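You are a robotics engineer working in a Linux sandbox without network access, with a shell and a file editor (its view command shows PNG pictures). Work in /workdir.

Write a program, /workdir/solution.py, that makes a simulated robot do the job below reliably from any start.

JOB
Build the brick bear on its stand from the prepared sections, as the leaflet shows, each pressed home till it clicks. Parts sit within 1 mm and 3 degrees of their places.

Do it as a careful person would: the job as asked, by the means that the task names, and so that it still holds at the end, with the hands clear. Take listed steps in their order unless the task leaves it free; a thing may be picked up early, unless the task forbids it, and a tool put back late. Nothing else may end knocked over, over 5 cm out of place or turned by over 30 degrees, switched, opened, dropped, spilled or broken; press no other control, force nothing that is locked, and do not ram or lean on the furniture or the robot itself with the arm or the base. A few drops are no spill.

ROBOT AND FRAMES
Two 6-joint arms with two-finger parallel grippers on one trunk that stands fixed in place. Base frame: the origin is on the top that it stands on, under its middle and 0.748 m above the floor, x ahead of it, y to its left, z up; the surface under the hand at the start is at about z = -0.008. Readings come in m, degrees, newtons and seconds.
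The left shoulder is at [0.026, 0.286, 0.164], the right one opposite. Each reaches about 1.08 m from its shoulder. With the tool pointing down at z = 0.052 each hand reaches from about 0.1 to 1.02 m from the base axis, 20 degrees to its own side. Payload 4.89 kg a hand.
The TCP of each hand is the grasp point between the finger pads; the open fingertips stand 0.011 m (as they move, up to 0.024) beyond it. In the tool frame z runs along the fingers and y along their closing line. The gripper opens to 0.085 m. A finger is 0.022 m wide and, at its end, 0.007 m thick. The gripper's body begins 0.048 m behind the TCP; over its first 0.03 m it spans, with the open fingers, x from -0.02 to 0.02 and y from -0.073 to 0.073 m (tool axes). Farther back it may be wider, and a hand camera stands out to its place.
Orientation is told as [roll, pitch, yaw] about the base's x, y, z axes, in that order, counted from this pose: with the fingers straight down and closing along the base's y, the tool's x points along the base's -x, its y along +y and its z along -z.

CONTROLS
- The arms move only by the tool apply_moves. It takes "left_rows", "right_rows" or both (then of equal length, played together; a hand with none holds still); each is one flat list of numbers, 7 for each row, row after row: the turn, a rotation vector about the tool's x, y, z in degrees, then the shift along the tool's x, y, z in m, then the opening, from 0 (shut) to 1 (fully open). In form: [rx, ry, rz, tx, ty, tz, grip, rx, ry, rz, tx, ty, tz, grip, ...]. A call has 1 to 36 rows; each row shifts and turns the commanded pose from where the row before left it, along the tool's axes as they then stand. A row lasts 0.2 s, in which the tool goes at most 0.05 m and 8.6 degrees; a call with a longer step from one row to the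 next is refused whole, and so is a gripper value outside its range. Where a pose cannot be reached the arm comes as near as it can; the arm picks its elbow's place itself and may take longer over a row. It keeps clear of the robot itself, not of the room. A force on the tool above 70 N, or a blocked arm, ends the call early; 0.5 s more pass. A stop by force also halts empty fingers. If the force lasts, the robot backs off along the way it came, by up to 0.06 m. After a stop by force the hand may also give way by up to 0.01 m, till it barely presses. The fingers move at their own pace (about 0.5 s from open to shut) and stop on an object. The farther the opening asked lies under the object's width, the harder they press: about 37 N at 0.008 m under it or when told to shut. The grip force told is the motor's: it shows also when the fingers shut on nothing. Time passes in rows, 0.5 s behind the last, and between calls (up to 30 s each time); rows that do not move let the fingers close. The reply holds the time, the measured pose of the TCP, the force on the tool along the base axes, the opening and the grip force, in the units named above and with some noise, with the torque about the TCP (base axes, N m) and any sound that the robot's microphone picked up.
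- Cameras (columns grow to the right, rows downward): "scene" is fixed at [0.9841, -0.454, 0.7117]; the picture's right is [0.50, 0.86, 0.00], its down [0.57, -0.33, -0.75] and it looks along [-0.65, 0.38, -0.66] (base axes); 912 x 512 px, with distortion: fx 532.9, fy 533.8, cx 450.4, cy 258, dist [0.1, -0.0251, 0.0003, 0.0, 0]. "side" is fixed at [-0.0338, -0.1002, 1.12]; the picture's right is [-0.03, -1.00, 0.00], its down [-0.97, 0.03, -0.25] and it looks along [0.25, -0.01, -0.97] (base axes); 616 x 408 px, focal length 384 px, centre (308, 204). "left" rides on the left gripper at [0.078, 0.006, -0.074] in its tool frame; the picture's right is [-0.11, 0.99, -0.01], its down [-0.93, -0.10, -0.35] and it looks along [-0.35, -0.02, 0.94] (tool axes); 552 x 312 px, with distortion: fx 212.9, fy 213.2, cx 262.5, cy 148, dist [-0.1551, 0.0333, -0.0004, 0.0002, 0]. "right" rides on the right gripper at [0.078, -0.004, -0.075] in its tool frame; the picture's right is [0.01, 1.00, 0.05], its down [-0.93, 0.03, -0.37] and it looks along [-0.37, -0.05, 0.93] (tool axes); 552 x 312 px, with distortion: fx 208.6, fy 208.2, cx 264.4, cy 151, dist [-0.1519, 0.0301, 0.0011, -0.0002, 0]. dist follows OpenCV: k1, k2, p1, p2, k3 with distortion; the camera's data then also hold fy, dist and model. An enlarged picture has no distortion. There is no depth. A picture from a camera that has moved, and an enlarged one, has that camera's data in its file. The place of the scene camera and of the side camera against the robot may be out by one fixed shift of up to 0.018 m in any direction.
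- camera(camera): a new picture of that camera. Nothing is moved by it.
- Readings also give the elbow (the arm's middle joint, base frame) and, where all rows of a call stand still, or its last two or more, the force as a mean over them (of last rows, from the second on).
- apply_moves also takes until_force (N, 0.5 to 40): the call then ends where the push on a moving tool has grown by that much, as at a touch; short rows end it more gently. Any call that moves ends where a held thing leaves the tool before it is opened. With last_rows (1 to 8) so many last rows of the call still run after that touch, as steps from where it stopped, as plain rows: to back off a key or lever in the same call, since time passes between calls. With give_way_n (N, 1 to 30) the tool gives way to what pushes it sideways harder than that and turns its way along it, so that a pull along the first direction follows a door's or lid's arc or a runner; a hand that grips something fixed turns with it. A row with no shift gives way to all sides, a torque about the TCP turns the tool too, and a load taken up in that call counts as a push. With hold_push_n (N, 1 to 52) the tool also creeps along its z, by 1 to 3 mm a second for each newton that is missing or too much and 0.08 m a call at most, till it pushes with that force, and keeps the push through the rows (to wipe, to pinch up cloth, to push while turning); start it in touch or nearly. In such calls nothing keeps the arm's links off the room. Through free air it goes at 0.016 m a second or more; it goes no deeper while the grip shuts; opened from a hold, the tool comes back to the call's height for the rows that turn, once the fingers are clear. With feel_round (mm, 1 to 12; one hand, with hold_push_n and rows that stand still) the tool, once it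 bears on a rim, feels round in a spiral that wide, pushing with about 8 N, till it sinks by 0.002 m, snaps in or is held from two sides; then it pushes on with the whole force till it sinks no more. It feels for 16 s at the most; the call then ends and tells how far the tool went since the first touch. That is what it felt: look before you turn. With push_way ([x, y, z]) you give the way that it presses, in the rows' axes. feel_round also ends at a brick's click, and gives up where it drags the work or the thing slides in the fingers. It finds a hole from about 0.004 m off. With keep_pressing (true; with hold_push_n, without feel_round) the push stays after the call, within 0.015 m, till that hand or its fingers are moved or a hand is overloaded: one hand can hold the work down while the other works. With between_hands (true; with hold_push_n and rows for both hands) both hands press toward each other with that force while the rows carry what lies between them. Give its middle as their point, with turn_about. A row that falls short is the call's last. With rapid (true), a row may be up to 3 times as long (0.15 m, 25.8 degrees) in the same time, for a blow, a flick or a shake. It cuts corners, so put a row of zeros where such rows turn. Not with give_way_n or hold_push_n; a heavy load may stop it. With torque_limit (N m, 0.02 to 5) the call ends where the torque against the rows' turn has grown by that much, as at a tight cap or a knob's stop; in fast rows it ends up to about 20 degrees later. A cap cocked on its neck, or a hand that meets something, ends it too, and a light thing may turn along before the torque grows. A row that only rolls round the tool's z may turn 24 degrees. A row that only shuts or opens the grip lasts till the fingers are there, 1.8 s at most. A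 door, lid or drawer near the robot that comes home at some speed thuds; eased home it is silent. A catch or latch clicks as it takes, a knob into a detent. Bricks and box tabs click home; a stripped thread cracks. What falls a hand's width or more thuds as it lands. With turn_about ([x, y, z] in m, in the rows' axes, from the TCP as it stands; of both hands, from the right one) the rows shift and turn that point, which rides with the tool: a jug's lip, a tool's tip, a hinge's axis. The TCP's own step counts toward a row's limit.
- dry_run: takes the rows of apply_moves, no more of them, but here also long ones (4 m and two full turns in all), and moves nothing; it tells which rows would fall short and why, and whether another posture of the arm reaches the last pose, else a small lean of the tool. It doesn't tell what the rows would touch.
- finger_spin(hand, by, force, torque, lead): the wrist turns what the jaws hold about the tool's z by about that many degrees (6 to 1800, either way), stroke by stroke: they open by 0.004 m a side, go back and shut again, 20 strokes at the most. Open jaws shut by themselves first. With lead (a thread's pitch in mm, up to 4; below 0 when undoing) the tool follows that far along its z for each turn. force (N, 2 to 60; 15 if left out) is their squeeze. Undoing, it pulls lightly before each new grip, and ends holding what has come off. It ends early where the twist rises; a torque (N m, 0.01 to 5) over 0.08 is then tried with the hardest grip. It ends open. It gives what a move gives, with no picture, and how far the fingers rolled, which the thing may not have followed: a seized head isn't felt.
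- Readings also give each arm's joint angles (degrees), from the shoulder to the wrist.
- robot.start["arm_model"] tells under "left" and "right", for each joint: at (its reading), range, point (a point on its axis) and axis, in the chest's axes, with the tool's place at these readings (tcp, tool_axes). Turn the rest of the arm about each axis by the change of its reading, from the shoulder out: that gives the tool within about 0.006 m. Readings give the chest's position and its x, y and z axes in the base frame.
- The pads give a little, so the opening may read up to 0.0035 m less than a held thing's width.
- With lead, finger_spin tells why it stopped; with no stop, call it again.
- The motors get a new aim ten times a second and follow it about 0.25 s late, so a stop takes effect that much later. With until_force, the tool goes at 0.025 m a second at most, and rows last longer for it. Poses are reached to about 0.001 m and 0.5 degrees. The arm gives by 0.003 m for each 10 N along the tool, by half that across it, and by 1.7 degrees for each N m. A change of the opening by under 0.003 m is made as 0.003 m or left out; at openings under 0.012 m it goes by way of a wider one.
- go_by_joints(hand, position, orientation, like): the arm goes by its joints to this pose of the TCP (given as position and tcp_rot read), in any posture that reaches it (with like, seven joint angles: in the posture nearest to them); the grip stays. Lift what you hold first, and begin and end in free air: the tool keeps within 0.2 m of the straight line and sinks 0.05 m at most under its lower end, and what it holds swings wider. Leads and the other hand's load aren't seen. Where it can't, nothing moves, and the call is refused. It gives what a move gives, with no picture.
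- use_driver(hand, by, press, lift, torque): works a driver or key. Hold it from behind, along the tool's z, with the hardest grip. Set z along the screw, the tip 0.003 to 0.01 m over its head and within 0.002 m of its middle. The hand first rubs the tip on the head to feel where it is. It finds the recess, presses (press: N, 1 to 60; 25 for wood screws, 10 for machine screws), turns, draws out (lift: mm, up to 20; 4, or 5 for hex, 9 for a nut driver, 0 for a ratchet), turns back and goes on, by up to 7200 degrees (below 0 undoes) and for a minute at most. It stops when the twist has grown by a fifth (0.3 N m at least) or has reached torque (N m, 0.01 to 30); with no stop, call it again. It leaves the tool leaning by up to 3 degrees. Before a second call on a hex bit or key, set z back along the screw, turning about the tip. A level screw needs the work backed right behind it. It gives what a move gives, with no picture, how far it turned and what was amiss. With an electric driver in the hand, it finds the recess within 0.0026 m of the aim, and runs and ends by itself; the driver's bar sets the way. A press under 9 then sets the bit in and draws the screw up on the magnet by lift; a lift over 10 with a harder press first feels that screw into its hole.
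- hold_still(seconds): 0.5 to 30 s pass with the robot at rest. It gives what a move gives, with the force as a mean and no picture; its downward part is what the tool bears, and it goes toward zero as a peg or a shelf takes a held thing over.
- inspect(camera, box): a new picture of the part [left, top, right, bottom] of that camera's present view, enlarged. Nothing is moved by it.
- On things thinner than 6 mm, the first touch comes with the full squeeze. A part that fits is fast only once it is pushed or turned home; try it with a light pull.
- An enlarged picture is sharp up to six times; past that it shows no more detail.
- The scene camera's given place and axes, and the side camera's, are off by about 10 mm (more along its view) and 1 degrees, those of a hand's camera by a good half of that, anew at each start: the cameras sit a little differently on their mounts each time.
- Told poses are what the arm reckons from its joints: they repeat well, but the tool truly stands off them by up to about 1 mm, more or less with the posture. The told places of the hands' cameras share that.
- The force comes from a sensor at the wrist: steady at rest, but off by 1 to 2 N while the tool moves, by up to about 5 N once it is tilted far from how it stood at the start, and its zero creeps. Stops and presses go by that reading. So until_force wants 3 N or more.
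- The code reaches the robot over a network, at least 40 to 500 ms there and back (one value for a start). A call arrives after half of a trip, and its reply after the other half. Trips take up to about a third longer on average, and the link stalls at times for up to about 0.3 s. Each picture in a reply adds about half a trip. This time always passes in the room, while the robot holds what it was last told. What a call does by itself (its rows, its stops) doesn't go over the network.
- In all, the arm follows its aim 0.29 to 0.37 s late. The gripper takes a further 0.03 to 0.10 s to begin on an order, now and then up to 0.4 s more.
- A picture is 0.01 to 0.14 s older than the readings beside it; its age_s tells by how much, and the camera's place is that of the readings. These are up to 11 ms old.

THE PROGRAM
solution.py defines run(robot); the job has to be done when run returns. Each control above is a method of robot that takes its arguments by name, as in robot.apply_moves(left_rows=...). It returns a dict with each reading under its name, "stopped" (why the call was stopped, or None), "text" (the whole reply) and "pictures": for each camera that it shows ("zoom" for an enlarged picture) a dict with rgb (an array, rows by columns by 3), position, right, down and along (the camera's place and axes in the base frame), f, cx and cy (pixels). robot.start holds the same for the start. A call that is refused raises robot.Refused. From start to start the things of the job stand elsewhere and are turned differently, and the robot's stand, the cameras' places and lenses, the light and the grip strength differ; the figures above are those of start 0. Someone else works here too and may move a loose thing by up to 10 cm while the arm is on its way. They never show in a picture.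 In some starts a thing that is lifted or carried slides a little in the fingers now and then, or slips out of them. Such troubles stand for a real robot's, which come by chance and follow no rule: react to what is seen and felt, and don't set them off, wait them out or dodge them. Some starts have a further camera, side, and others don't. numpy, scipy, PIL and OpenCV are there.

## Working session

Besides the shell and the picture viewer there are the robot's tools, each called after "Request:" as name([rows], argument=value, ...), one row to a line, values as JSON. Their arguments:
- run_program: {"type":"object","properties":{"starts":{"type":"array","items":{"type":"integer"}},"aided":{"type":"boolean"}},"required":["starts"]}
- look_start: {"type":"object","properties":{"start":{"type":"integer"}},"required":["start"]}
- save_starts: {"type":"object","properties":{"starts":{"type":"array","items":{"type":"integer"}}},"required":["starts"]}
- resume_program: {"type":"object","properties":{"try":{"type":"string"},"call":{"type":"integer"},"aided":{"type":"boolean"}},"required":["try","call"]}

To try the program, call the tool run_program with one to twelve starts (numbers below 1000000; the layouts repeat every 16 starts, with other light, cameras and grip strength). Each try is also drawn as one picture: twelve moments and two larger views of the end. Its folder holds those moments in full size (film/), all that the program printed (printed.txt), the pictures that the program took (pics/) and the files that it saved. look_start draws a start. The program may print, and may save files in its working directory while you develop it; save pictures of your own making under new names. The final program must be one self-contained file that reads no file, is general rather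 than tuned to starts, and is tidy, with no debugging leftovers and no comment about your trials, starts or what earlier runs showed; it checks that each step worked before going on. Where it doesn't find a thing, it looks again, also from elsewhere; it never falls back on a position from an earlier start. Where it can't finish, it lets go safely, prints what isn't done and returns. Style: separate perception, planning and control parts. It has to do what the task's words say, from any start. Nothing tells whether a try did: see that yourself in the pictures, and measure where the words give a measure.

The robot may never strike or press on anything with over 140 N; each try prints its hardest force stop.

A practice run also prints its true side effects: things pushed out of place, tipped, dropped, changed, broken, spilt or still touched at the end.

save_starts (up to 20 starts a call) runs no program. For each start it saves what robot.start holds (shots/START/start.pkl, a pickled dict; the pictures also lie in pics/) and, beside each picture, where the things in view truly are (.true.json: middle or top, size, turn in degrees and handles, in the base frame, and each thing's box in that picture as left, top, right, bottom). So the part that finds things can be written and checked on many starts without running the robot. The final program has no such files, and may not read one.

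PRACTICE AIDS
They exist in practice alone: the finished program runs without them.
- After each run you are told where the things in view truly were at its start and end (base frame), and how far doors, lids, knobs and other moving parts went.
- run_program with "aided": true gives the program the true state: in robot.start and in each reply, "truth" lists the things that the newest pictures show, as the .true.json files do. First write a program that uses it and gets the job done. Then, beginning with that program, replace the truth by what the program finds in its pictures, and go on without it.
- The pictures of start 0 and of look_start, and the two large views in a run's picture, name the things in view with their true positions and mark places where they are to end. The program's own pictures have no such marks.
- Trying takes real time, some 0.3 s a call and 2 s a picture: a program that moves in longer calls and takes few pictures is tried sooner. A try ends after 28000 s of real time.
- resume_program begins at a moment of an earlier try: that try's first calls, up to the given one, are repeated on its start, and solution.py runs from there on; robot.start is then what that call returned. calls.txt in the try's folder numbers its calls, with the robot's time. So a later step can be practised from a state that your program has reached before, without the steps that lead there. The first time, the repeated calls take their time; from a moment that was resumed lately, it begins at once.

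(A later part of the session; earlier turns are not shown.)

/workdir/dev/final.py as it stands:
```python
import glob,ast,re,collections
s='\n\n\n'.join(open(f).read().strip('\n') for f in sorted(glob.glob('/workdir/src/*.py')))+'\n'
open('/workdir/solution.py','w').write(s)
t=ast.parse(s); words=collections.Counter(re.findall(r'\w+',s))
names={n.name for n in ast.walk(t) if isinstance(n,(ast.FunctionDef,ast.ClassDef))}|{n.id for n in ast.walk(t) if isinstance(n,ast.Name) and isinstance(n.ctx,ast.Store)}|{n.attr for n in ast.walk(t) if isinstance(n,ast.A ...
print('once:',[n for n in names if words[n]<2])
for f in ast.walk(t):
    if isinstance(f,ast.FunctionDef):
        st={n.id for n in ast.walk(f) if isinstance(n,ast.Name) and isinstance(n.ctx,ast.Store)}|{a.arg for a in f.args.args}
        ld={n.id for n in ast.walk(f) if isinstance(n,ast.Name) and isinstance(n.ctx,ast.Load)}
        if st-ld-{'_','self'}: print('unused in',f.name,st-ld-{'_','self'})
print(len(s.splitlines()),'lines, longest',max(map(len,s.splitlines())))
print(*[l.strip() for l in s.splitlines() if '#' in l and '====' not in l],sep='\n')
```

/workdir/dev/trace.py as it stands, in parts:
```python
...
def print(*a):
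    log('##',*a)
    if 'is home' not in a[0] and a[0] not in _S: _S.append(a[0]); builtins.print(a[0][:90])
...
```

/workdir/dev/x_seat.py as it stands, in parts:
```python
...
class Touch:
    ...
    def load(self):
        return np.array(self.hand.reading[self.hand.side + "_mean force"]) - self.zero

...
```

```bash
cd /workdir && diff -r src bak/src042 && python3 dev/final.py && cp solution.py bak/final043.py && grep -n "open(\|pickle\|truth\|import " solution.py; python3 -c "
S=[75009,76002,77011,78004,79013,80006,81015,82008,83001,84010,85003,86012]
print([s%16 for s in S])"
```

```text
once: []
2220 lines, longest 120
# Geometry
# The bear, as the leaflet shows it
COLOURS = ".wrbgtnkop"  # none, white, red, blue, green, tan, brown, black, orange, pink
# Turns after which a shape looks much the same, though it would then stand the wrong way round.
# The sections that look much the same upside down, with the size in studs of the socket in their underside.
# Perception: pictures, and the fit of a shape's edges to them
# Perception: finding things on the table
# The bricks' colours as shares of the grey table's red, green and blue, in the order of COLOURS.
# Planning: the arm's build and its ways
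# Planning: what stands where, grasps and routes
LEANS = (0, 18, -18, 35, -35, 55)  # about the closing line; the camera allows less on its side
# Grasps from above: the turn of the closing line from the shape's y, the middle, the fingertips' height, the width.
# Where shut fingers press on a section if not on the studs in its middle: over the joint, where it overhangs.
# Control: one hand
# Control: moving about and looking
# Where the left hand looks over the table from, as x, y and the side its camera is on; the right mirrors them.
# The views that gauge a hand's camera: the wrist's roll, the height, and how far the hand stands to one side.
# Control: building
6:import itertools
7:from contextlib import suppress
8:from dataclasses import dataclass
9:from functools import cached_property, lru_cache
11:import cv2
12:import numpy as np
13:from scipy.spatial import ConvexHull
14:from scipy.spatial.transform import Rotation
[1, 2, 3, 4, 5, 6, 7, 8, 9, 10, 11, 12]
```

Request:
run_program(starts=[75009,76002,77011,78004,79013,80006,81015,82008,83001,84010,85003,86012])

```text
start 75009: the program ran to its end; ended at 1419 s after 970 calls; force stops 0; side effects: none; picture: runs/043_start75009/film.png
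truly, at the start (base frame, m): weighted stand middle [0.325, -0.065, 0.006], turned 173.0 degrees; brick bear boot middle [0.239, 0.37, 0.011], turned 47.0 degrees; brick bear boot middle [0.418, -0.179, 0.011], turned 16.0 degrees; brick bear leg middle [0.336, -0.188, 0.008], turned -116.0 degrees; brick bear leg middle [0.373, -0.393, 0.008], turned 119.0 degrees; brick bear hip piece middle [0.239, 0.12, 0.008], turned -153.0 degrees; brick bear chest piece middle [0.373, 0.27, 0.011], turned 109.0 degrees; brick bear scarf middle [0.229, -0.189, 0.004], turned 98.0 degrees; brick bear arm middle [0.424, 0.047, 0.016], turned -54.0 degrees; brick bear arm middle [0.31, 0.254, 0.016], turned -148.0 degrees; brick bear head middle [0.168, -0.04, 0.02], turned 54.0 degrees; brick bear ear middle [0.564, 0.261, 0.007], turned 174.0 degrees; brick bear ear middle [0.356, -0.28, 0.007], turned 137.0 degrees; brick bear hat middle [0.424, 0.143, 0.01], turned -30.0 degrees; leaflet middle [0.604, -0.033, 0.132], turned -93.0 degrees
truly, at the end (base frame, m): weighted stand middle [0.324, -0.064, 0.006], turned 173.0 degrees; brick bear boot middle [0.349, -0.06, 0.027], turned 173.0 degrees; brick bear boot middle [0.301, -0.053, 0.027], turned 173.0 degrees; brick bear leg middle [0.348, -0.068, 0.049], turned -97.0 degrees; brick bear leg middle [0.3, -0.061, 0.049], turned 173.0 degrees; brick bear hip piece middle [0.324, -0.064, 0.068], turned 173.0 degrees; brick bear chest piece middle [0.324, -0.064, 0.091], turned 173.0 degrees; brick bear scarf middle [0.325, -0.06, 0.11], turned 173.0 degrees; brick bear arm middle [0.364, -0.069, 0.122], turned -7.0 degrees; brick bear arm middle [0.284, -0.059, 0.122], turned 172.0 degrees; brick bear head middle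 [0.325, -0.06, 0.139], turned 173.0 degrees; brick bear ear middle [0.296, -0.06, 0.17], turned -7.0 degrees; brick bear ear middle [0.352, -0.068, 0.17], turned 173.0 degrees; brick bear hat middle [0.324, -0.064, 0.173], turned 173.0 degrees
The first boot is home.
The second boot is home.
The first leg is home.
The second leg is home.
The hip piece is home.
The chest piece is home.
The scarf is home.
The first arm is home.
The second arm is home.
The head is home.
The first ear is home.
The second ear is home.
The hat is home.
The bear is built.

start 76002: the program ran to its end; ended at 1733 s after 1080 calls; force stops 0; side effects: none; picture: runs/043_start76002/film.png
truly, at the start (base frame, m): weighted stand middle [0.246, 0.157, 0.009], turned 17.0 degrees; brick bear boot middle [0.303, -0.381, 0.014], turned 30.0 degrees; brick bear boot middle [0.444, -0.275, 0.014], turned -145.0 degrees; brick bear leg middle [0.395, 0.356, 0.01], turned 127.0 degrees; brick bear leg middle [0.48, 0.199, 0.01], turned 88.0 degrees; brick bear hip piece middle [0.466, 0.125, 0.01], turned 146.0 degrees; brick bear chest piece middle [0.389, -0.121, 0.014], turned 153.0 degrees; brick bear scarf middle [0.342, -0.277, 0.007], turned 156.0 degrees; brick bear arm middle [0.28, 0.033, 0.019], turned -125.0 degrees; brick bear arm middle [0.476, 0.262, 0.019], turned -39.0 degrees; brick bear head middle [0.406, -0.017, 0.023], turned -89.0 degrees; brick bear ear middle [0.397, 0.186, 0.01], turned -20.0 degrees; brick bear ear middle [0.248, -0.04, 0.01], turned 92.0 degrees; brick bear hat middle [0.337, 0.277, 0.013], turned -29.0 degrees; leaflet middle [0.66, -0.031, 0.124], turned -85.0 degrees
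truly, at the end (base frame, m): weighted stand middle [0.246, 0.157, 0.009], turned 17.0 degrees; brick bear boot middle [0.271, 0.156, 0.03], turned 17.0 degrees; brick bear boot middle [0.226, 0.142, 0.03], turned 17.0 degrees; brick bear leg middle [0.223, 0.15, 0.052], turned 17.0 degrees; brick bear leg middle [0.269, 0.164, 0.052], turned -163.0 degrees; brick bear hip piece middle [0.246, 0.157, 0.071], turned 17.0 degrees; brick bear chest piece middle [0.246, 0.157, 0.094], turned 17.0 degrees; brick bear scarf middle [0.247, 0.153, 0.113], turned 17.0 degrees; brick bear arm middle [0.208, 0.145, 0.125], turned -162.0 degrees; brick bear arm middle [0.284, 0.169, 0.125], turned 17.0 degrees; brick bear head middle [0.247, 0.153, 0.142], turned 17.0 degrees; brick bear ear middle [0.273, 0.165, 0.173], turned 17.0 degrees; brick bear ear middle [0.22, 0.149, 0.173], turned 18.0 degrees; brick bear hat middle [0.246, 0.157, 0.176], turned -163.0 degrees
Setback: the right arm was stopped: stopped in row 5 (right hand): the held thing left the tool; the commanded pose is now the measured one.
The first boot is home.
Setback: the boot slid in the fingers.
The second boot is home.
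The first leg is home.
The second leg is home.
Setback: the right arm was stopped: stopped in row 11 (right hand): the held thing left the tool; the commanded pose is now the measured one.
The hip piece is home.
The chest piece is home.
The scarf is home.
The first arm is home.
The second arm is home.
The head is home.
The first ear is home.
The second ear is home.
Setback: the right arm was stopped: stopped in row 5 (right hand): the held thing left the tool; the commanded pose is now the measured one.
The hat is home.
The bear is built.

start 77011: the program ran to its end; ended at 1668 s after 1003 calls; force stops 0; side effects: none; picture: runs/043_start77011/film.png
truly, at the start (base frame, m): weighted stand middle [0.191, -0.125, 0.0], turned 169.0 degrees; brick bear boot middle [0.172, -0.21, 0.004], turned 83.0 degrees; brick bear boot middle [0.392, -0.057, 0.004], turned 53.0 degrees; brick bear leg middle [0.386, -0.204, 0.001], turned 23.0 degrees; brick bear leg middle [0.277, 0.052, 0.001], turned 12.0 degrees; brick bear hip piece middle [0.182, -0.393, 0.001], turned -173.0 degrees; brick bear chest piece middle [0.25, 0.34, 0.004], turned -100.0 degrees; brick bear scarf middle [0.436, 0.284, -0.002], turned 6.0 degrees; brick bear arm middle [0.435, -0.018, 0.01], turned 91.0 degrees; brick bear arm middle [0.369, 0.01, 0.01], turned 7.0 degrees; brick bear head middle [0.468, 0.162, 0.014], turned -71.0 degrees; brick bear ear middle [0.143, -0.3, 0.0], turned -156.0 degrees; brick bear ear middle [0.329, -0.113, 0.0], turned 111.0 degrees; brick bear hat middle [0.214, 0.034, 0.004], turned -64.0 degrees; leaflet middle [0.64, -0.125, 0.119], turned -91.0 degrees
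truly, at the end (base frame, m): weighted stand middle [0.191, -0.125, 0.0], turned 169.0 degrees; brick bear boot middle [0.169, -0.113, 0.02], turned 169.0 degrees; brick bear boot middle [0.216, -0.122, 0.02], turned 169.0 degrees; brick bear leg middle [0.168, -0.12, 0.043], turned 79.0 degrees; brick bear leg middle [0.215, -0.129, 0.043], turned 79.0 degrees; brick bear hip piece middle [0.191, -0.125, 0.062], turned 169.0 degrees; brick bear chest piece middle [0.191, -0.125, 0.084], turned 169.0 degrees; brick bear scarf middle [0.192, -0.121, 0.104], turned 169.0 degrees; brick bear arm middle [0.152, -0.117, 0.116], turned 169.0 degrees; brick bear arm middle [0.231, -0.132, 0.116], turned -11.0 degrees; brick bear head middle [0.192, -0.121, 0.132], turned 169.0 degrees; brick bear ear middle [0.164, -0.119, 0.164], turned -11.0 degrees; brick bear ear middle [0.219, -0.13, 0.164], turned 169.0 degrees; brick bear hat middle [0.191, -0.124, 0.167], turned 169.0 degrees
The first boot is home.
The second boot is home.
The first leg is home.
The second leg is home.
The hip piece is home.
The chest piece is home.
The scarf is home.
The first arm is home.
The second arm is home.
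The head is home.
The first ear is home.
Setback: the fingers did not close well on the ear.
Setback: the ear is not where it was.
The second ear is home.
The hat is home.
The bear is built.

start 78004: the program ran to its end; ended at 1410 s after 941 calls; force stops 0; side effects: none; picture: runs/043_start78004/film.png
truly, at the start (base frame, m): weighted stand middle [0.398, -0.3, 0.0], turned -174.0 degrees; brick bear boot middle [0.377, 0.142, 0.005], turned -12.0 degrees; brick bear boot middle [0.164, -0.043, 0.005], turned -134.0 degrees; brick bear leg middle [0.21, -0.223, 0.001], turned 79.0 degrees; brick bear leg middle [0.213, -0.084, 0.001], turned -163.0 degrees; brick bear hip piece middle [0.292, -0.104, 0.001], turned -40.0 degrees; brick bear chest piece middle [0.354, 0.019, 0.005], turned 14.0 degrees; brick bear scarf middle [0.277, -0.414, -0.002], turned 19.0 degrees; brick bear arm middle [0.243, 0.027, 0.01], turned 76.0 degrees; brick bear arm middle [0.405, 0.252, 0.01], turned -115.0 degrees; brick bear head middle [0.252, 0.192, 0.014], turned -26.0 degrees; brick bear ear middle [0.124, 0.292, 0.001], turned -168.0 degrees; brick bear ear middle [0.285, 0.349, 0.001], turned 54.0 degrees; brick bear hat middle [0.485, -0.025, 0.004], turned 66.0 degrees; leaflet middle [0.623, -0.036, 0.129], turned -89.0 degrees
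truly, at the end (base frame, m): weighted stand middle [0.398, -0.3, 0.0], turned -174.0 degrees; brick bear boot middle [0.373, -0.294, 0.021], turned -174.0 degrees; brick bear boot middle [0.421, -0.289, 0.021], turned -174.0 degrees; brick bear leg middle [0.422, -0.297, 0.043], turned 96.0 degrees; brick bear leg middle [0.374, -0.302, 0.043], turned -174.0 degrees; brick bear hip piece middle [0.398, -0.3, 0.062], turned -174.0 degrees; brick bear chest piece middle [0.398, -0.3, 0.085], turned -174.0 degrees; brick bear scarf middle [0.398, -0.296, 0.104], turned -174.0 degrees; brick bear arm middle [0.438, -0.296, 0.116], turned 6.0 degrees; brick bear arm middle [0.358, -0.304, 0.116], turned -174.0 degrees; brick bear head middle [0.398, -0.296, 0.133], turned -174.0 degrees; brick bear ear middle [0.426, -0.298, 0.164], turned -174.0 degrees; brick bear ear middle [0.37, -0.304, 0.164], turned 6.0 degrees; brick bear hat middle [0.398, -0.301, 0.167], turned 96.0 degrees
The first boot is home.
The second boot is home.
The first leg is home.
The second leg is home.
The hip piece is home.
The chest piece is home.
The scarf is home.
The first arm is home.
The second arm is home.
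The head is home.
The first ear is home.
The second ear is home.
The hat is home.
The bear is built.

start 79013: the program ran to its end; ended at 1658 s after 947 calls; force stops 0; side effects: none; picture: runs/043_start79013/film.png
truly, at the start (base frame, m): weighted stand middle [0.355, 0.076, 0.002], turned -85.0 degrees; brick bear boot middle [0.478, 0.335, 0.007], turned 86.0 degrees; brick bear boot middle [0.361, 0.353, 0.007], turned -1.0 degrees; brick bear leg middle [0.262, 0.289, 0.003], turned 155.0 degrees; brick bear leg middle [0.164, -0.081, 0.003], turned -15.0 degrees; brick bear hip piece middle [0.346, 0.231, 0.003], turned 77.0 degrees; brick bear chest piece middle [0.503, 0.244, 0.007], turned 176.0 degrees; brick bear scarf middle [0.317, -0.179, 0.0], turned 92.0 degrees; brick bear arm middle [0.325, -0.107, 0.012], turned 49.0 degrees; brick bear arm middle [0.252, -0.015, 0.012], turned 141.0 degrees; brick bear head middle [0.177, 0.085, 0.016], turned 81.0 degrees; brick bear ear middle [0.212, 0.246, 0.003], turned 139.0 degrees; brick bear ear middle [0.402, -0.166, 0.003], turned -164.0 degrees; brick bear hat middle [0.343, -0.25, 0.006], turned -121.0 degrees; leaflet middle [0.625, -0.023, 0.13], turned -93.0 degrees
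truly, at the end (base frame, m): weighted stand middle [0.355, 0.075, 0.002], turned -85.0 degrees; brick bear boot middle [0.345, 0.099, 0.023], turned -85.0 degrees; brick bear boot middle [0.349, 0.051, 0.023], turned -85.0 degrees; brick bear leg middle [0.357, 0.051, 0.045], turned -175.0 degrees; brick bear leg middle [0.353, 0.099, 0.045], turned 5.0 degrees; brick bear hip piece middle [0.355, 0.075, 0.064], turned -85.0 degrees; brick bear chest piece middle [0.355, 0.075, 0.087], turned -85.0 degrees; brick bear scarf middle [0.352, 0.075, 0.106], turned -85.0 degrees; brick bear arm middle [0.359, 0.036, 0.118], turned -85.0 degrees; brick bear arm middle [0.352, 0.115, 0.118], turned 95.0 degrees; brick bear head middle [0.352, 0.075, 0.135], turned -85.0 degrees; brick bear ear middle [0.358, 0.048, 0.166], turned -86.0 degrees; brick bear ear middle [0.353, 0.103, 0.166], turned 95.0 degrees; brick bear hat middle [0.356, 0.075, 0.169], turned -175.0 degrees
The first boot is home.
The second boot is home.
The first leg is home.
The second leg is home.
The hip piece is home.
The chest piece is home.
The scarf is home.
The first arm is home.
The second arm is home.
The head is home.
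The first ear is home.
The second ear is home.
The hat is home.
The bear is built.

start 80006: the program ran to its end; ended at 1918 s after 1045 calls; force stops 0; side effects: none; picture: runs/043_start80006/film.png
truly, at the start (base frame, m): weighted stand middle [0.335, -0.011, 0.004], turned -178.0 degrees; brick bear boot middle [0.129, 0.255, 0.008], turned -109.0 degrees; brick bear boot middle [0.48, -0.154, 0.008], turned 175.0 degrees; brick bear leg middle [0.192, -0.331, 0.005], turned -175.0 degrees; brick bear leg middle [0.393, -0.165, 0.005], turned 178.0 degrees; brick bear hip piece middle [0.411, -0.339, 0.005], turned -34.0 degrees; brick bear chest piece middle [0.492, 0.078, 0.008], turned 165.0 degrees; brick bear scarf middle [0.482, -0.011, 0.002], turned 158.0 degrees; brick bear arm middle [0.319, 0.109, 0.014], turned 124.0 degrees; brick bear arm middle [0.189, 0.19, 0.014], turned -92.0 degrees; brick bear head middle [0.399, 0.218, 0.018], turned -178.0 degrees; brick bear ear middle [0.434, 0.404, 0.004], turned -77.0 degrees; brick bear ear middle [0.277, 0.068, 0.004], turned -154.0 degrees; brick bear hat middle [0.39, 0.324, 0.008], turned 31.0 degrees; leaflet middle [0.648, 0.097, 0.126], turned -90.0 degrees
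truly, at the end (base frame, m): weighted stand middle [0.335, -0.011, 0.004], turned -178.0 degrees; brick bear boot middle [0.311, -0.003, 0.025], turned -178.0 degrees; brick bear boot middle [0.359, -0.002, 0.025], turned -178.0 degrees; brick bear leg middle [0.311, -0.011, 0.047], turned -88.0 degrees; brick bear leg middle [0.359, -0.01, 0.047], turned -178.0 degrees; brick bear hip piece middle [0.335, -0.011, 0.066], turned -178.0 degrees; brick bear chest piece middle [0.335, -0.011, 0.089], turned -178.0 degrees; brick bear scarf middle [0.335, -0.007, 0.108], turned -178.0 degrees; brick bear arm middle [0.375, -0.009, 0.12], turned 2.0 degrees; brick bear arm middle [0.295, -0.012, 0.12], turned -178.0 degrees; brick bear head middle [0.335, -0.007, 0.137], turned -178.0 degrees; brick bear ear middle [0.307, -0.012, 0.168], turned 2.0 degrees; brick bear ear middle [0.363, -0.01, 0.168], turned -178.0 degrees; brick bear hat middle [0.335, -0.011, 0.171], turned 2.0 degrees
The first boot is home.
The second boot is home.
The first leg is home.
Setback: the leg slid in the fingers.
The second leg is home.
The hip piece is home.
Setback: the chest piece slid in the fingers.
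The chest piece is home.
The scarf is home.
The first arm is home.
The second arm is home.
The head is home.
The first ear is home.
The second ear is home.
The hat is home.
The bear is built.

start 81015: the program ran to its end; ended at 1306 s after 931 calls; force stops 0; side effects: none; picture: runs/043_start81015/film.png
truly, at the start (base frame, m): weighted stand middle [0.318, 0.004, 0.005], turned -103.0 degrees; brick bear boot middle [0.217, 0.172, 0.009], turned 62.0 degrees; brick bear boot middle [0.393, 0.238, 0.009], turned 8.0 degrees; brick bear leg middle [0.338, 0.352, 0.006], turned -145.0 degrees; brick bear leg middle [0.438, -0.152, 0.006], turned -23.0 degrees; brick bear hip piece middle [0.309, -0.29, 0.006], turned -47.0 degrees; brick bear chest piece middle [0.503, 0.14, 0.009], turned -67.0 degrees; brick bear scarf middle [0.251, -0.138, 0.003], turned 43.0 degrees; brick bear arm middle [0.256, 0.449, 0.015], turned -103.0 degrees; brick bear arm middle [0.281, 0.169, 0.015], turned 144.0 degrees; brick bear head middle [0.44, -0.036, 0.019], turned 125.0 degrees; brick bear ear middle [0.429, 0.082, 0.005], turned -3.0 degrees; brick bear ear middle [0.513, -0.276, 0.005], turned 21.0 degrees; brick bear hat middle [0.346, -0.179, 0.009], turned -81.0 degrees; leaflet middle [0.656, -0.011, 0.125], turned -93.0 degrees
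truly, at the end (base frame, m): weighted stand middle [0.318, 0.004, 0.005], turned -103.0 degrees; brick bear boot middle [0.304, -0.017, 0.025], turned -103.0 degrees; brick bear boot middle [0.315, 0.03, 0.025], turned -103.0 degrees; brick bear leg middle [0.312, -0.019, 0.048], turned -103.0 degrees; brick bear leg middle [0.323, 0.028, 0.048], turned 77.0 degrees; brick bear hip piece middle [0.318, 0.004, 0.067], turned -103.0 degrees; brick bear chest piece middle [0.318, 0.004, 0.089], turned -103.0 degrees; brick bear scarf middle [0.314, 0.005, 0.109], turned -103.0 degrees; brick bear arm middle [0.308, -0.035, 0.121], turned -103.0 degrees; brick bear arm middle [0.327, 0.043, 0.121], turned 77.0 degrees; brick bear head middle [0.314, 0.005, 0.137], turned -103.0 degrees; brick bear ear middle [0.324, 0.031, 0.169], turned 77.0 degrees; brick bear ear middle [0.311, -0.023, 0.168], turned -103.0 degrees; brick bear hat middle [0.318, 0.004, 0.172], turned -103.0 degrees
Setback: the left arm was stopped: stopped in row 6 (left hand): the held thing left the tool; the commanded pose is now the measured one.
The first boot is home.
The second boot is home.
The first leg is home.
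The second leg is home.
The hip piece is home.
The chest piece is home.
The scarf is home.
The first arm is home.
The second arm is home.
The head is home.
The first ear is home.
The second ear is home.
The hat is home.
The bear is built.

start 82008: the program ran to its end; ended at 1390 s after 893 calls; force stops 0; side effects: none; picture: runs/043_start82008/film.png
truly, at the start (base frame, m): weighted stand middle [0.183, -0.139, 0.0], turned 130.0 degrees; brick bear boot middle [0.525, 0.272, 0.005], turned 91.0 degrees; brick bear boot middle [0.342, -0.198, 0.005], turned 27.0 degrees; brick bear leg middle [0.298, 0.232, 0.002], turned 3.0 degrees; brick bear leg middle [0.378, 0.058, 0.002], turned 39.0 degrees; brick bear hip piece middle [0.485, -0.214, 0.002], turned -80.0 degrees; brick bear chest piece middle [0.264, 0.053, 0.005], turned -158.0 degrees; brick bear scarf middle [0.113, -0.289, -0.002], turned -57.0 degrees; brick bear arm middle [0.299, -0.139, 0.01], turned 20.0 degrees; brick bear arm middle [0.17, -0.023, 0.01], turned -34.0 degrees; brick bear head middle [0.357, 0.15, 0.014], turned 95.0 degrees; brick bear ear middle [0.323, -0.361, 0.001], turned 65.0 degrees; brick bear ear middle [0.377, -0.136, 0.001], turned 67.0 degrees; brick bear hat middle [0.458, -0.329, 0.004], turned 146.0 degrees; leaflet middle [0.678, -0.116, 0.131], turned -89.0 degrees
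truly, at the end (base frame, m): weighted stand middle [0.183, -0.138, 0.0], turned 130.0 degrees; brick bear boot middle [0.205, -0.152, 0.021], turned 130.0 degrees; brick bear boot middle [0.174, -0.115, 0.021], turned 130.0 degrees; brick bear leg middle [0.168, -0.12, 0.043], turned -50.0 degrees; brick bear leg middle [0.198, -0.157, 0.043], turned 40.0 degrees; brick bear hip piece middle [0.183, -0.138, 0.062], turned 130.0 degrees; brick bear chest piece middle [0.183, -0.138, 0.085], turned 130.0 degrees; brick bear scarf middle [0.186, -0.136, 0.104], turned 130.0 degrees; brick bear arm middle [0.157, -0.108, 0.116], turned 130.0 degrees; brick bear arm middle [0.209, -0.169, 0.116], turned -50.0 degrees; brick bear head middle [0.186, -0.136, 0.133], turned 130.0 degrees; brick bear ear middle [0.201, -0.16, 0.164], turned -50.0 degrees; brick bear ear middle [0.165, -0.117, 0.164], turned 130.0 degrees; brick bear hat middle [0.183, -0.138, 0.167], turned 40.0 degrees
The first boot is home.
The second boot is home.
The first leg is home.
The second leg is home.
The hip piece is home.
The chest piece is home.
The scarf is home.
The first arm is home.
The second arm is home.
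The head is home.
The first ear is home.
The second ear is home.
The hat is home.
The bear is built.

start 83001: the program ran to its end; ended at 1532 s after 990 calls; force stops 0; side effects: none; picture: runs/043_start83001/film.png
truly, at the start (base frame, m): weighted stand middle [0.163, 0.121, 0.003], turned 76.0 degrees; brick bear boot middle [0.208, -0.027, 0.008], turned 53.0 degrees; brick bear boot middle [0.332, 0.277, 0.008], turned 4.0 degrees; brick bear leg middle [0.366, 0.151, 0.004], turned 10.0 degrees; brick bear leg middle [0.414, -0.044, 0.004], turned 23.0 degrees; brick bear hip piece middle [0.423, 0.362, 0.004], turned 74.0 degrees; brick bear chest piece middle [0.442, 0.076, 0.008], turned -92.0 degrees; brick bear scarf middle [0.215, -0.202, 0.001], turned 106.0 degrees; brick bear arm middle [0.38, 0.292, 0.013], turned -119.0 degrees; brick bear arm middle [0.152, 0.29, 0.013], turned -92.0 degrees; brick bear head middle [0.298, 0.058, 0.017], turned 173.0 degrees; brick bear ear middle [0.297, 0.141, 0.004], turned -95.0 degrees; brick bear ear middle [0.321, -0.247, 0.004], turned -86.0 degrees; brick bear hat middle [0.213, 0.34, 0.007], turned -161.0 degrees; leaflet middle [0.66, 0.03, 0.13], turned -94.0 degrees
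truly, at the end (base frame, m): weighted stand middle [0.163, 0.121, 0.003], turned 76.0 degrees; brick bear boot middle [0.165, 0.096, 0.024], turned 76.0 degrees; brick bear boot middle [0.177, 0.142, 0.024], turned 76.0 degrees; brick bear leg middle [0.169, 0.144, 0.046], turned 76.0 degrees; brick bear leg middle [0.158, 0.098, 0.046], turned 76.0 degrees; brick bear hip piece middle [0.163, 0.121, 0.065], turned 76.0 degrees; brick bear chest piece middle [0.163, 0.121, 0.088], turned 76.0 degrees; brick bear scarf middle [0.167, 0.12, 0.107], turned 76.0 degrees; brick bear arm middle [0.154, 0.082, 0.119], turned -104.0 degrees; brick bear arm middle [0.173, 0.16, 0.119], turned 76.0 degrees; brick bear head middle [0.167, 0.12, 0.136], turned 76.0 degrees; brick bear ear middle [0.157, 0.093, 0.167], turned -104.0 degrees; brick bear ear middle [0.17, 0.148, 0.167], turned 77.0 degrees; brick bear hat middle [0.163, 0.121, 0.17], turned -104.0 degrees
The first boot is home.
The second boot is home.
The first leg is home.
The second leg is home.
The hip piece is home.
The chest piece is home.
The scarf is home.
The first arm is home.
The second arm is home.
The head is home.
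Setback: the ear slid in the fingers.
The first ear is home.
The second ear is home.
The hat is home.
The bear is built.

start 84010: the program ran to its end; ended at 1767 s after 901 calls; force stops 0; side effects: none; picture: runs/043_start84010/film.png
truly, at the start (base frame, m): weighted stand middle [0.35, 0.216, 0.004], turned -159.0 degrees; brick bear boot middle [0.411, 0.041, 0.008], turned 174.0 degrees; brick bear boot middle [0.25, 0.463, 0.008], turned -176.0 degrees; brick bear leg middle [0.327, -0.004, 0.005], turned 0.0 degrees; brick bear leg middle [0.244, 0.166, 0.005], turned 169.0 degrees; brick bear hip piece middle [0.201, 0.038, 0.005], turned -77.0 degrees; brick bear chest piece middle [0.395, -0.084, 0.008], turned -93.0 degrees; brick bear scarf middle [0.437, -0.197, 0.002], turned -172.0 degrees; brick bear arm middle [0.323, 0.357, 0.014], turned 161.0 degrees; brick bear arm middle [0.277, 0.057, 0.014], turned -144.0 degrees; brick bear head middle [0.074, 0.154, 0.018], turned -37.0 degrees; brick bear ear middle [0.317, 0.111, 0.004], turned 90.0 degrees; brick bear ear middle [0.345, -0.278, 0.004], turned -124.0 degrees; brick bear hat middle [0.465, 0.151, 0.008], turned -174.0 degrees; leaflet middle [0.632, 0.109, 0.129], turned -96.0 degrees
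truly, at the end (base frame, m): weighted stand middle [0.351, 0.217, 0.004], turned -159.0 degrees; brick bear boot middle [0.37, 0.233, 0.025], turned -159.0 degrees; brick bear boot middle [0.325, 0.216, 0.025], turned -159.0 degrees; brick bear leg middle [0.373, 0.225, 0.047], turned 21.0 degrees; brick bear leg middle [0.328, 0.208, 0.047], turned 21.0 degrees; brick bear hip piece middle [0.351, 0.217, 0.066], turned -159.0 degrees; brick bear chest piece middle [0.351, 0.217, 0.089], turned -159.0 degrees; brick bear scarf middle [0.349, 0.22, 0.108], turned -159.0 degrees; brick bear arm middle [0.313, 0.202, 0.12], turned -159.0 degrees; brick bear arm middle [0.388, 0.231, 0.12], turned 21.0 degrees; brick bear head middle [0.35, 0.22, 0.137], turned -159.0 degrees; brick bear ear middle [0.377, 0.226, 0.168], turned 21.0 degrees; brick bear ear middle [0.325, 0.206, 0.168], turned -159.0 degrees; brick bear hat middle [0.351, 0.216, 0.171], turned -159.0 degrees
The first boot is home.
The second boot is home.
The first leg is home.
The second leg is home.
The hip piece is home.
The chest piece is home.
The scarf is home.
The first arm is home.
The second arm is home.
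The head is home.
The first ear is home.
The second ear is home.
The hat is home.
The bear is built.

start 85003: the program ran to its end; ended at 1805 s after 1021 calls; force stops 0; side effects: none; picture: runs/043_start85003/film.png
truly, at the start (base frame, m): weighted stand middle [0.123, 0.242, 0.005], turned 162.0 degrees; brick bear boot middle [0.331, 0.077, 0.01], turned 33.0 degrees; brick bear boot middle [0.394, -0.325, 0.01], turned 31.0 degrees; brick bear leg middle [0.231, -0.011, 0.007], turned -119.0 degrees; brick bear leg middle [0.383, -0.2, 0.007], turned 101.0 degrees; brick bear hip piece middle [0.431, -0.042, 0.007], turned 79.0 degrees; brick bear chest piece middle [0.439, 0.232, 0.01], turned 2.0 degrees; brick bear scarf middle [0.3, -0.104, 0.004], turned 56.0 degrees; brick bear arm middle [0.307, -0.018, 0.016], turned 158.0 degrees; brick bear arm middle [0.243, 0.38, 0.016], turned -13.0 degrees; brick bear head middle [0.288, 0.176, 0.02], turned -14.0 degrees; brick bear ear middle [0.382, 0.308, 0.006], turned 3.0 degrees; brick bear ear middle [0.13, 0.109, 0.006], turned -163.0 degrees; brick bear hat middle [0.223, -0.132, 0.009], turned -89.0 degrees; leaflet middle [0.618, 0.068, 0.129], turned -86.0 degrees
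truly, at the end (base frame, m): weighted stand middle [0.123, 0.242, 0.005], turned 162.0 degrees; brick bear boot middle [0.149, 0.242, 0.026], turned 162.0 degrees; brick bear boot middle [0.103, 0.257, 0.026], turned 162.0 degrees; brick bear leg middle [0.146, 0.235, 0.049], turned 162.0 degrees; brick bear leg middle [0.1, 0.249, 0.049], turned 72.0 degrees; brick bear hip piece middle [0.123, 0.242, 0.068], turned 162.0 degrees; brick bear chest piece middle [0.123, 0.242, 0.09], turned 162.0 degrees; brick bear scarf middle [0.125, 0.246, 0.109], turned 162.0 degrees; brick bear arm middle [0.085, 0.254, 0.121], turned 163.0 degrees; brick bear arm middle [0.161, 0.23, 0.121], turned -17.0 degrees; brick bear head middle [0.124, 0.246, 0.138], turned 162.0 degrees; brick bear ear middle [0.097, 0.25, 0.169], turned 162.0 degrees; brick bear ear middle [0.15, 0.233, 0.169], turned 162.0 degrees; brick bear hat middle [0.123, 0.242, 0.173], turned -108.0 degrees
The first boot is home.
The second boot is home.
The first leg is home.
The second leg is home.
The hip piece is home.
The chest piece is home.
The scarf is home.
The first arm is home.
The second arm is home.
The head is home.
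The first ear is home.
The second ear is home.
The hat is home.
The bear is built.

start 86012: the program ran to its end; ended at 1572 s after 929 calls; force stops 0; side effects: none; picture: runs/043_start86012/film.png
truly, at the start (base frame, m): weighted stand middle [0.293, 0.008, 0.008], turned 98.0 degrees; brick bear boot middle [0.192, -0.254, 0.013], turned -41.0 degrees; brick bear boot middle [0.365, -0.163, 0.013], turned -14.0 degrees; brick bear leg middle [0.357, 0.356, 0.01], turned 33.0 degrees; brick bear leg middle [0.218, 0.352, 0.01], turned 25.0 degrees; brick bear hip piece middle [0.412, 0.022, 0.01], turned -44.0 degrees; brick bear chest piece middle [0.276, -0.148, 0.013], turned 125.0 degrees; brick bear scarf middle [0.467, 0.184, 0.007], turned -54.0 degrees; brick bear arm middle [0.515, 0.335, 0.019], turned 164.0 degrees; brick bear arm middle [0.127, 0.053, 0.019], turned -136.0 degrees; brick bear head middle [0.325, 0.285, 0.023], turned -7.0 degrees; brick bear ear middle [0.289, 0.15, 0.009], turned 114.0 degrees; brick bear ear middle [0.413, -0.3, 0.009], turned 121.0 degrees; brick bear hat middle [0.123, 0.25, 0.012], turned -149.0 degrees; leaflet middle [0.638, 0.054, 0.14], turned -93.0 degrees
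truly, at the end (base frame, m): weighted stand middle [0.292, 0.008, 0.008], turned 98.0 degrees; brick bear boot middle [0.297, 0.033, 0.029], turned 98.0 degrees; brick bear boot middle [0.303, -0.014, 0.029], turned 98.0 degrees; brick bear leg middle [0.289, 0.032, 0.051], turned -82.0 degrees; brick bear leg middle [0.295, -0.015, 0.051], turned -82.0 degrees; brick bear hip piece middle [0.292, 0.008, 0.071], turned 98.0 degrees; brick bear chest piece middle [0.292, 0.008, 0.093], turned 98.0 degrees; brick bear scarf middle [0.296, 0.009, 0.112], turned 98.0 degrees; brick bear arm middle [0.298, -0.031, 0.124], turned -82.0 degrees; brick bear arm middle [0.287, 0.048, 0.124], turned 98.0 degrees; brick bear head middle [0.296, 0.009, 0.141], turned 98.0 degrees; brick bear ear middle [0.296, -0.019, 0.172], turned -82.0 degrees; brick bear ear middle [0.289, 0.036, 0.172], turned -82.0 degrees; brick bear hat middle [0.293, 0.008, 0.175], turned 97.0 degrees
The first boot is home.
The second boot is home.
The first leg is home.
The second leg is home.
The hip piece is home.
The chest piece is home.
The scarf is home.
The first arm is home.
The second arm is home.
The head is home.
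The first ear is home.
The second ear is home.
The hat is home.
The bear is built.
```

View /workdir/runs/043_start76002/film.png

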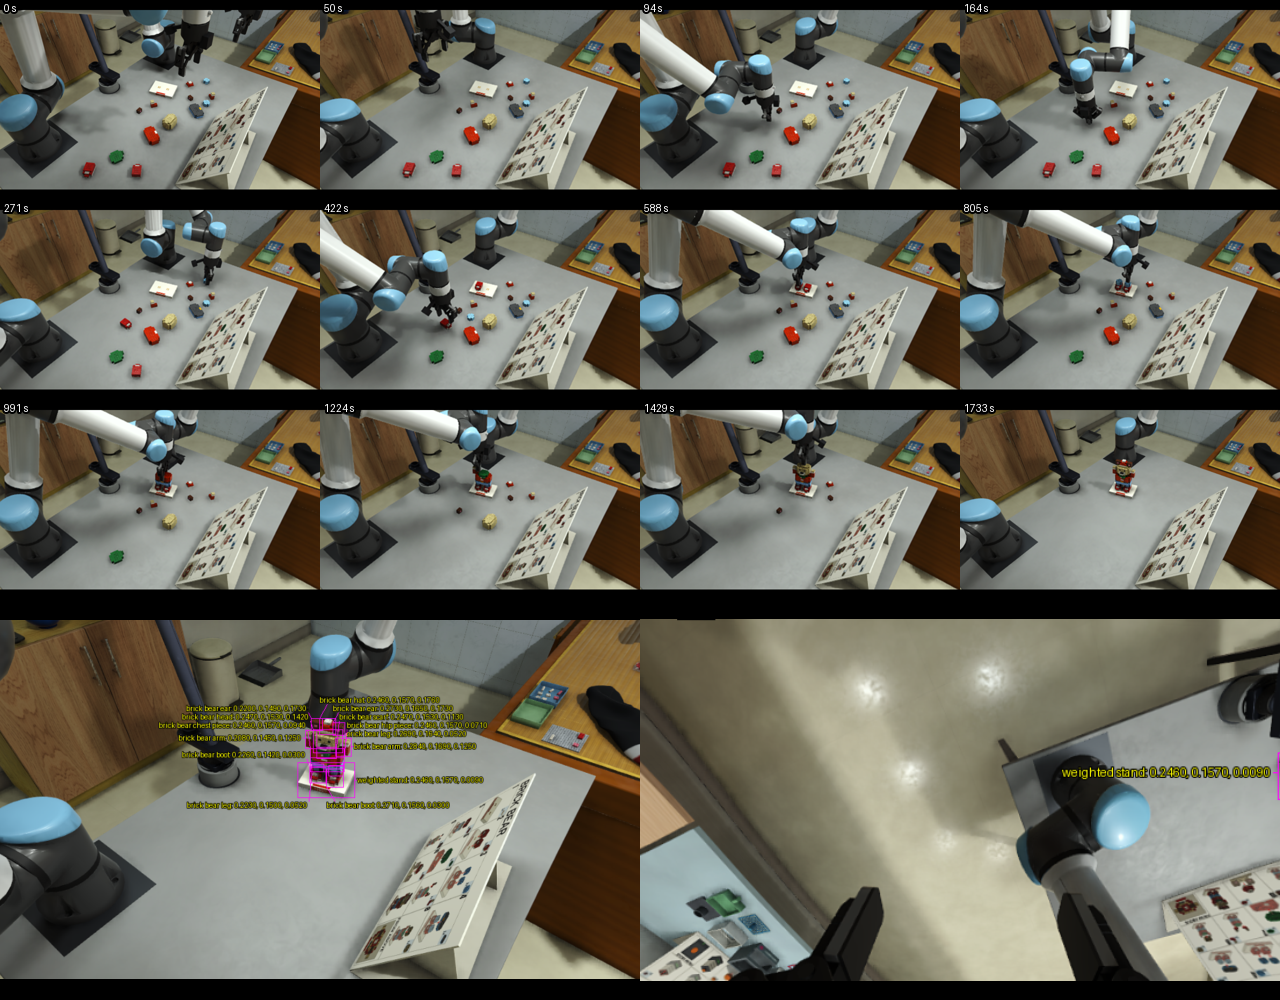

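```bash
cd /workdir; cmp solution.py bak/final043.py && ls runs/043_start76002 runs/043_start76002/film && ls runs/043_start76002/pics | head -30 && ls -d runs/006_* runs/007_* && cat dev/m.py
```

```text
runs/043_start76002:
calls.txt
film
film.png
pics
printed.txt
solution.py

runs/043_start76002/film:
00_0s.png
01_50s.png
02_94s.png
03_164s.png
04_271s.png
05_422s.png
06_588s.png
07_805s.png
08_991s.png
09_1224s.png
10_1429s.png
11_1733s.png
000_left.json
000_left.png
000_right.json
000_right.png
000_scene.json
000_scene.png
000_side.json
000_side.png
013_left.json
013_left.png
014_zoom.json
014_zoom.png
015_zoom.json
015_zoom.png
016_zoom.json
016_zoom.png
017_zoom.json
017_zoom.png
019_zoom.json
019_zoom.png
020_zoom.json
020_zoom.png
021_zoom.json
021_zoom.png
022_zoom.json
022_zoom.png
024_zoom.json
024_zoom.png
025_zoom.json
025_zoom.png
runs/006_start1
runs/006_start10
runs/006_start11
runs/006_start13
runs/006_start15
runs/006_start2
runs/006_start4
runs/006_start7
runs/007_start7
import sys,glob
from PIL import Image, ImageDraw
def montage(files,cols,out,rot=0,size=None,crop=None):
    ims=[Image.open(f).convert('RGB') for f in files]
    if crop: ims=[i.crop(crop) for i in ims]
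    w,h=size or ims[0].size
    M=Image.new('RGB',(w*cols,h*((len(ims)+cols-1)//cols)))
    for i,(im,f) in enumerate(zip(ims,files)):
        im=im.rotate(rot).resize((w,h),Image.LANCZOS); ImageDraw.Draw(im).text((3,3),f.split('/')[-1][:-4],fill=(0,255,255))
        M.paste(im,((i%cols)*w,(i//cols)*h))
    M.save(out)
if __name__=='__main__':
    montage(sys.argv[3:],int(sys.argv[2]),sys.argv[1])
```

```bash
cd /workdir && python3 - <<'E'
import glob,json,numpy as np
from PIL import Image,ImageDraw
P={75009:(.324,-.064),76002:(.246,.157),77011:(.191,-.125),78004:(.398,-.3),79013:(.355,.075),80006:(.335,-.011),81015:(.318,.004),82008:(.183,-.138),83001:(.163,.121),84010:(.351,.217),85003:(.123,.242),86012:(.292,.008)}
M=Image.new('RGB',(4*320,3*320))
for i,(s,p) in enumerate(P.items()):
    d=f'runs/043_start{s}'; im=Image.open(sorted(glob.glob(d+'/film/*.png'))[-1]).convert('RGB')
    c=json.load(open(d+'/pics/000_scene.json')); W=Image.open(d+'/pics/000_scene.png').size[0]; k=im.size[0]/W
    v=np.array([*p,.09])-c['position']; z=v@c['along']
    u=k*(c['cx']+c['f']*(v@c['right'])/z); w=k*(c['cy']+c['f']*(v@c['down'])/z); r=k*c['f']*.15/z
    t=im.crop((int(u-r),int(w-r),int(u+r),int(w+r))).resize((320,320),Image.LANCZOS); ImageDraw.Draw(t).text((4,4),str(s),fill=(0,255,255))
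    M.paste(t,(i%4*320,i//4*320))
M.save('/workdir/dev/ends043.png')
E
grep -c "left the tool" runs/043*/printed.txt; grep -c "slid in" runs/043*/printed.txt
```

```text
runs/043_start75009/printed.txt:0
runs/043_start76002/printed.txt:3
runs/043_start77011/printed.txt:0
runs/043_start78004/printed.txt:0
runs/043_start79013/printed.txt:0
runs/043_start80006/printed.txt:0
runs/043_start81015/printed.txt:1
runs/043_start82008/printed.txt:0
runs/043_start83001/printed.txt:0
runs/043_start84010/printed.txt:0
runs/043_start85003/printed.txt:0
runs/043_start86012/printed.txt:0
runs/043_start75009/printed.txt:0
runs/043_start76002/printed.txt:1
runs/043_start77011/printed.txt:0
runs/043_start78004/printed.txt:0
runs/043_start79013/printed.txt:0
runs/043_start80006/printed.txt:2
runs/043_start81015/printed.txt:0
runs/043_start82008/printed.txt:0
runs/043_start83001/printed.txt:1
runs/043_start84010/printed.txt:0
runs/043_start85003/printed.txt:0
runs/043_start86012/printed.txt:0
```

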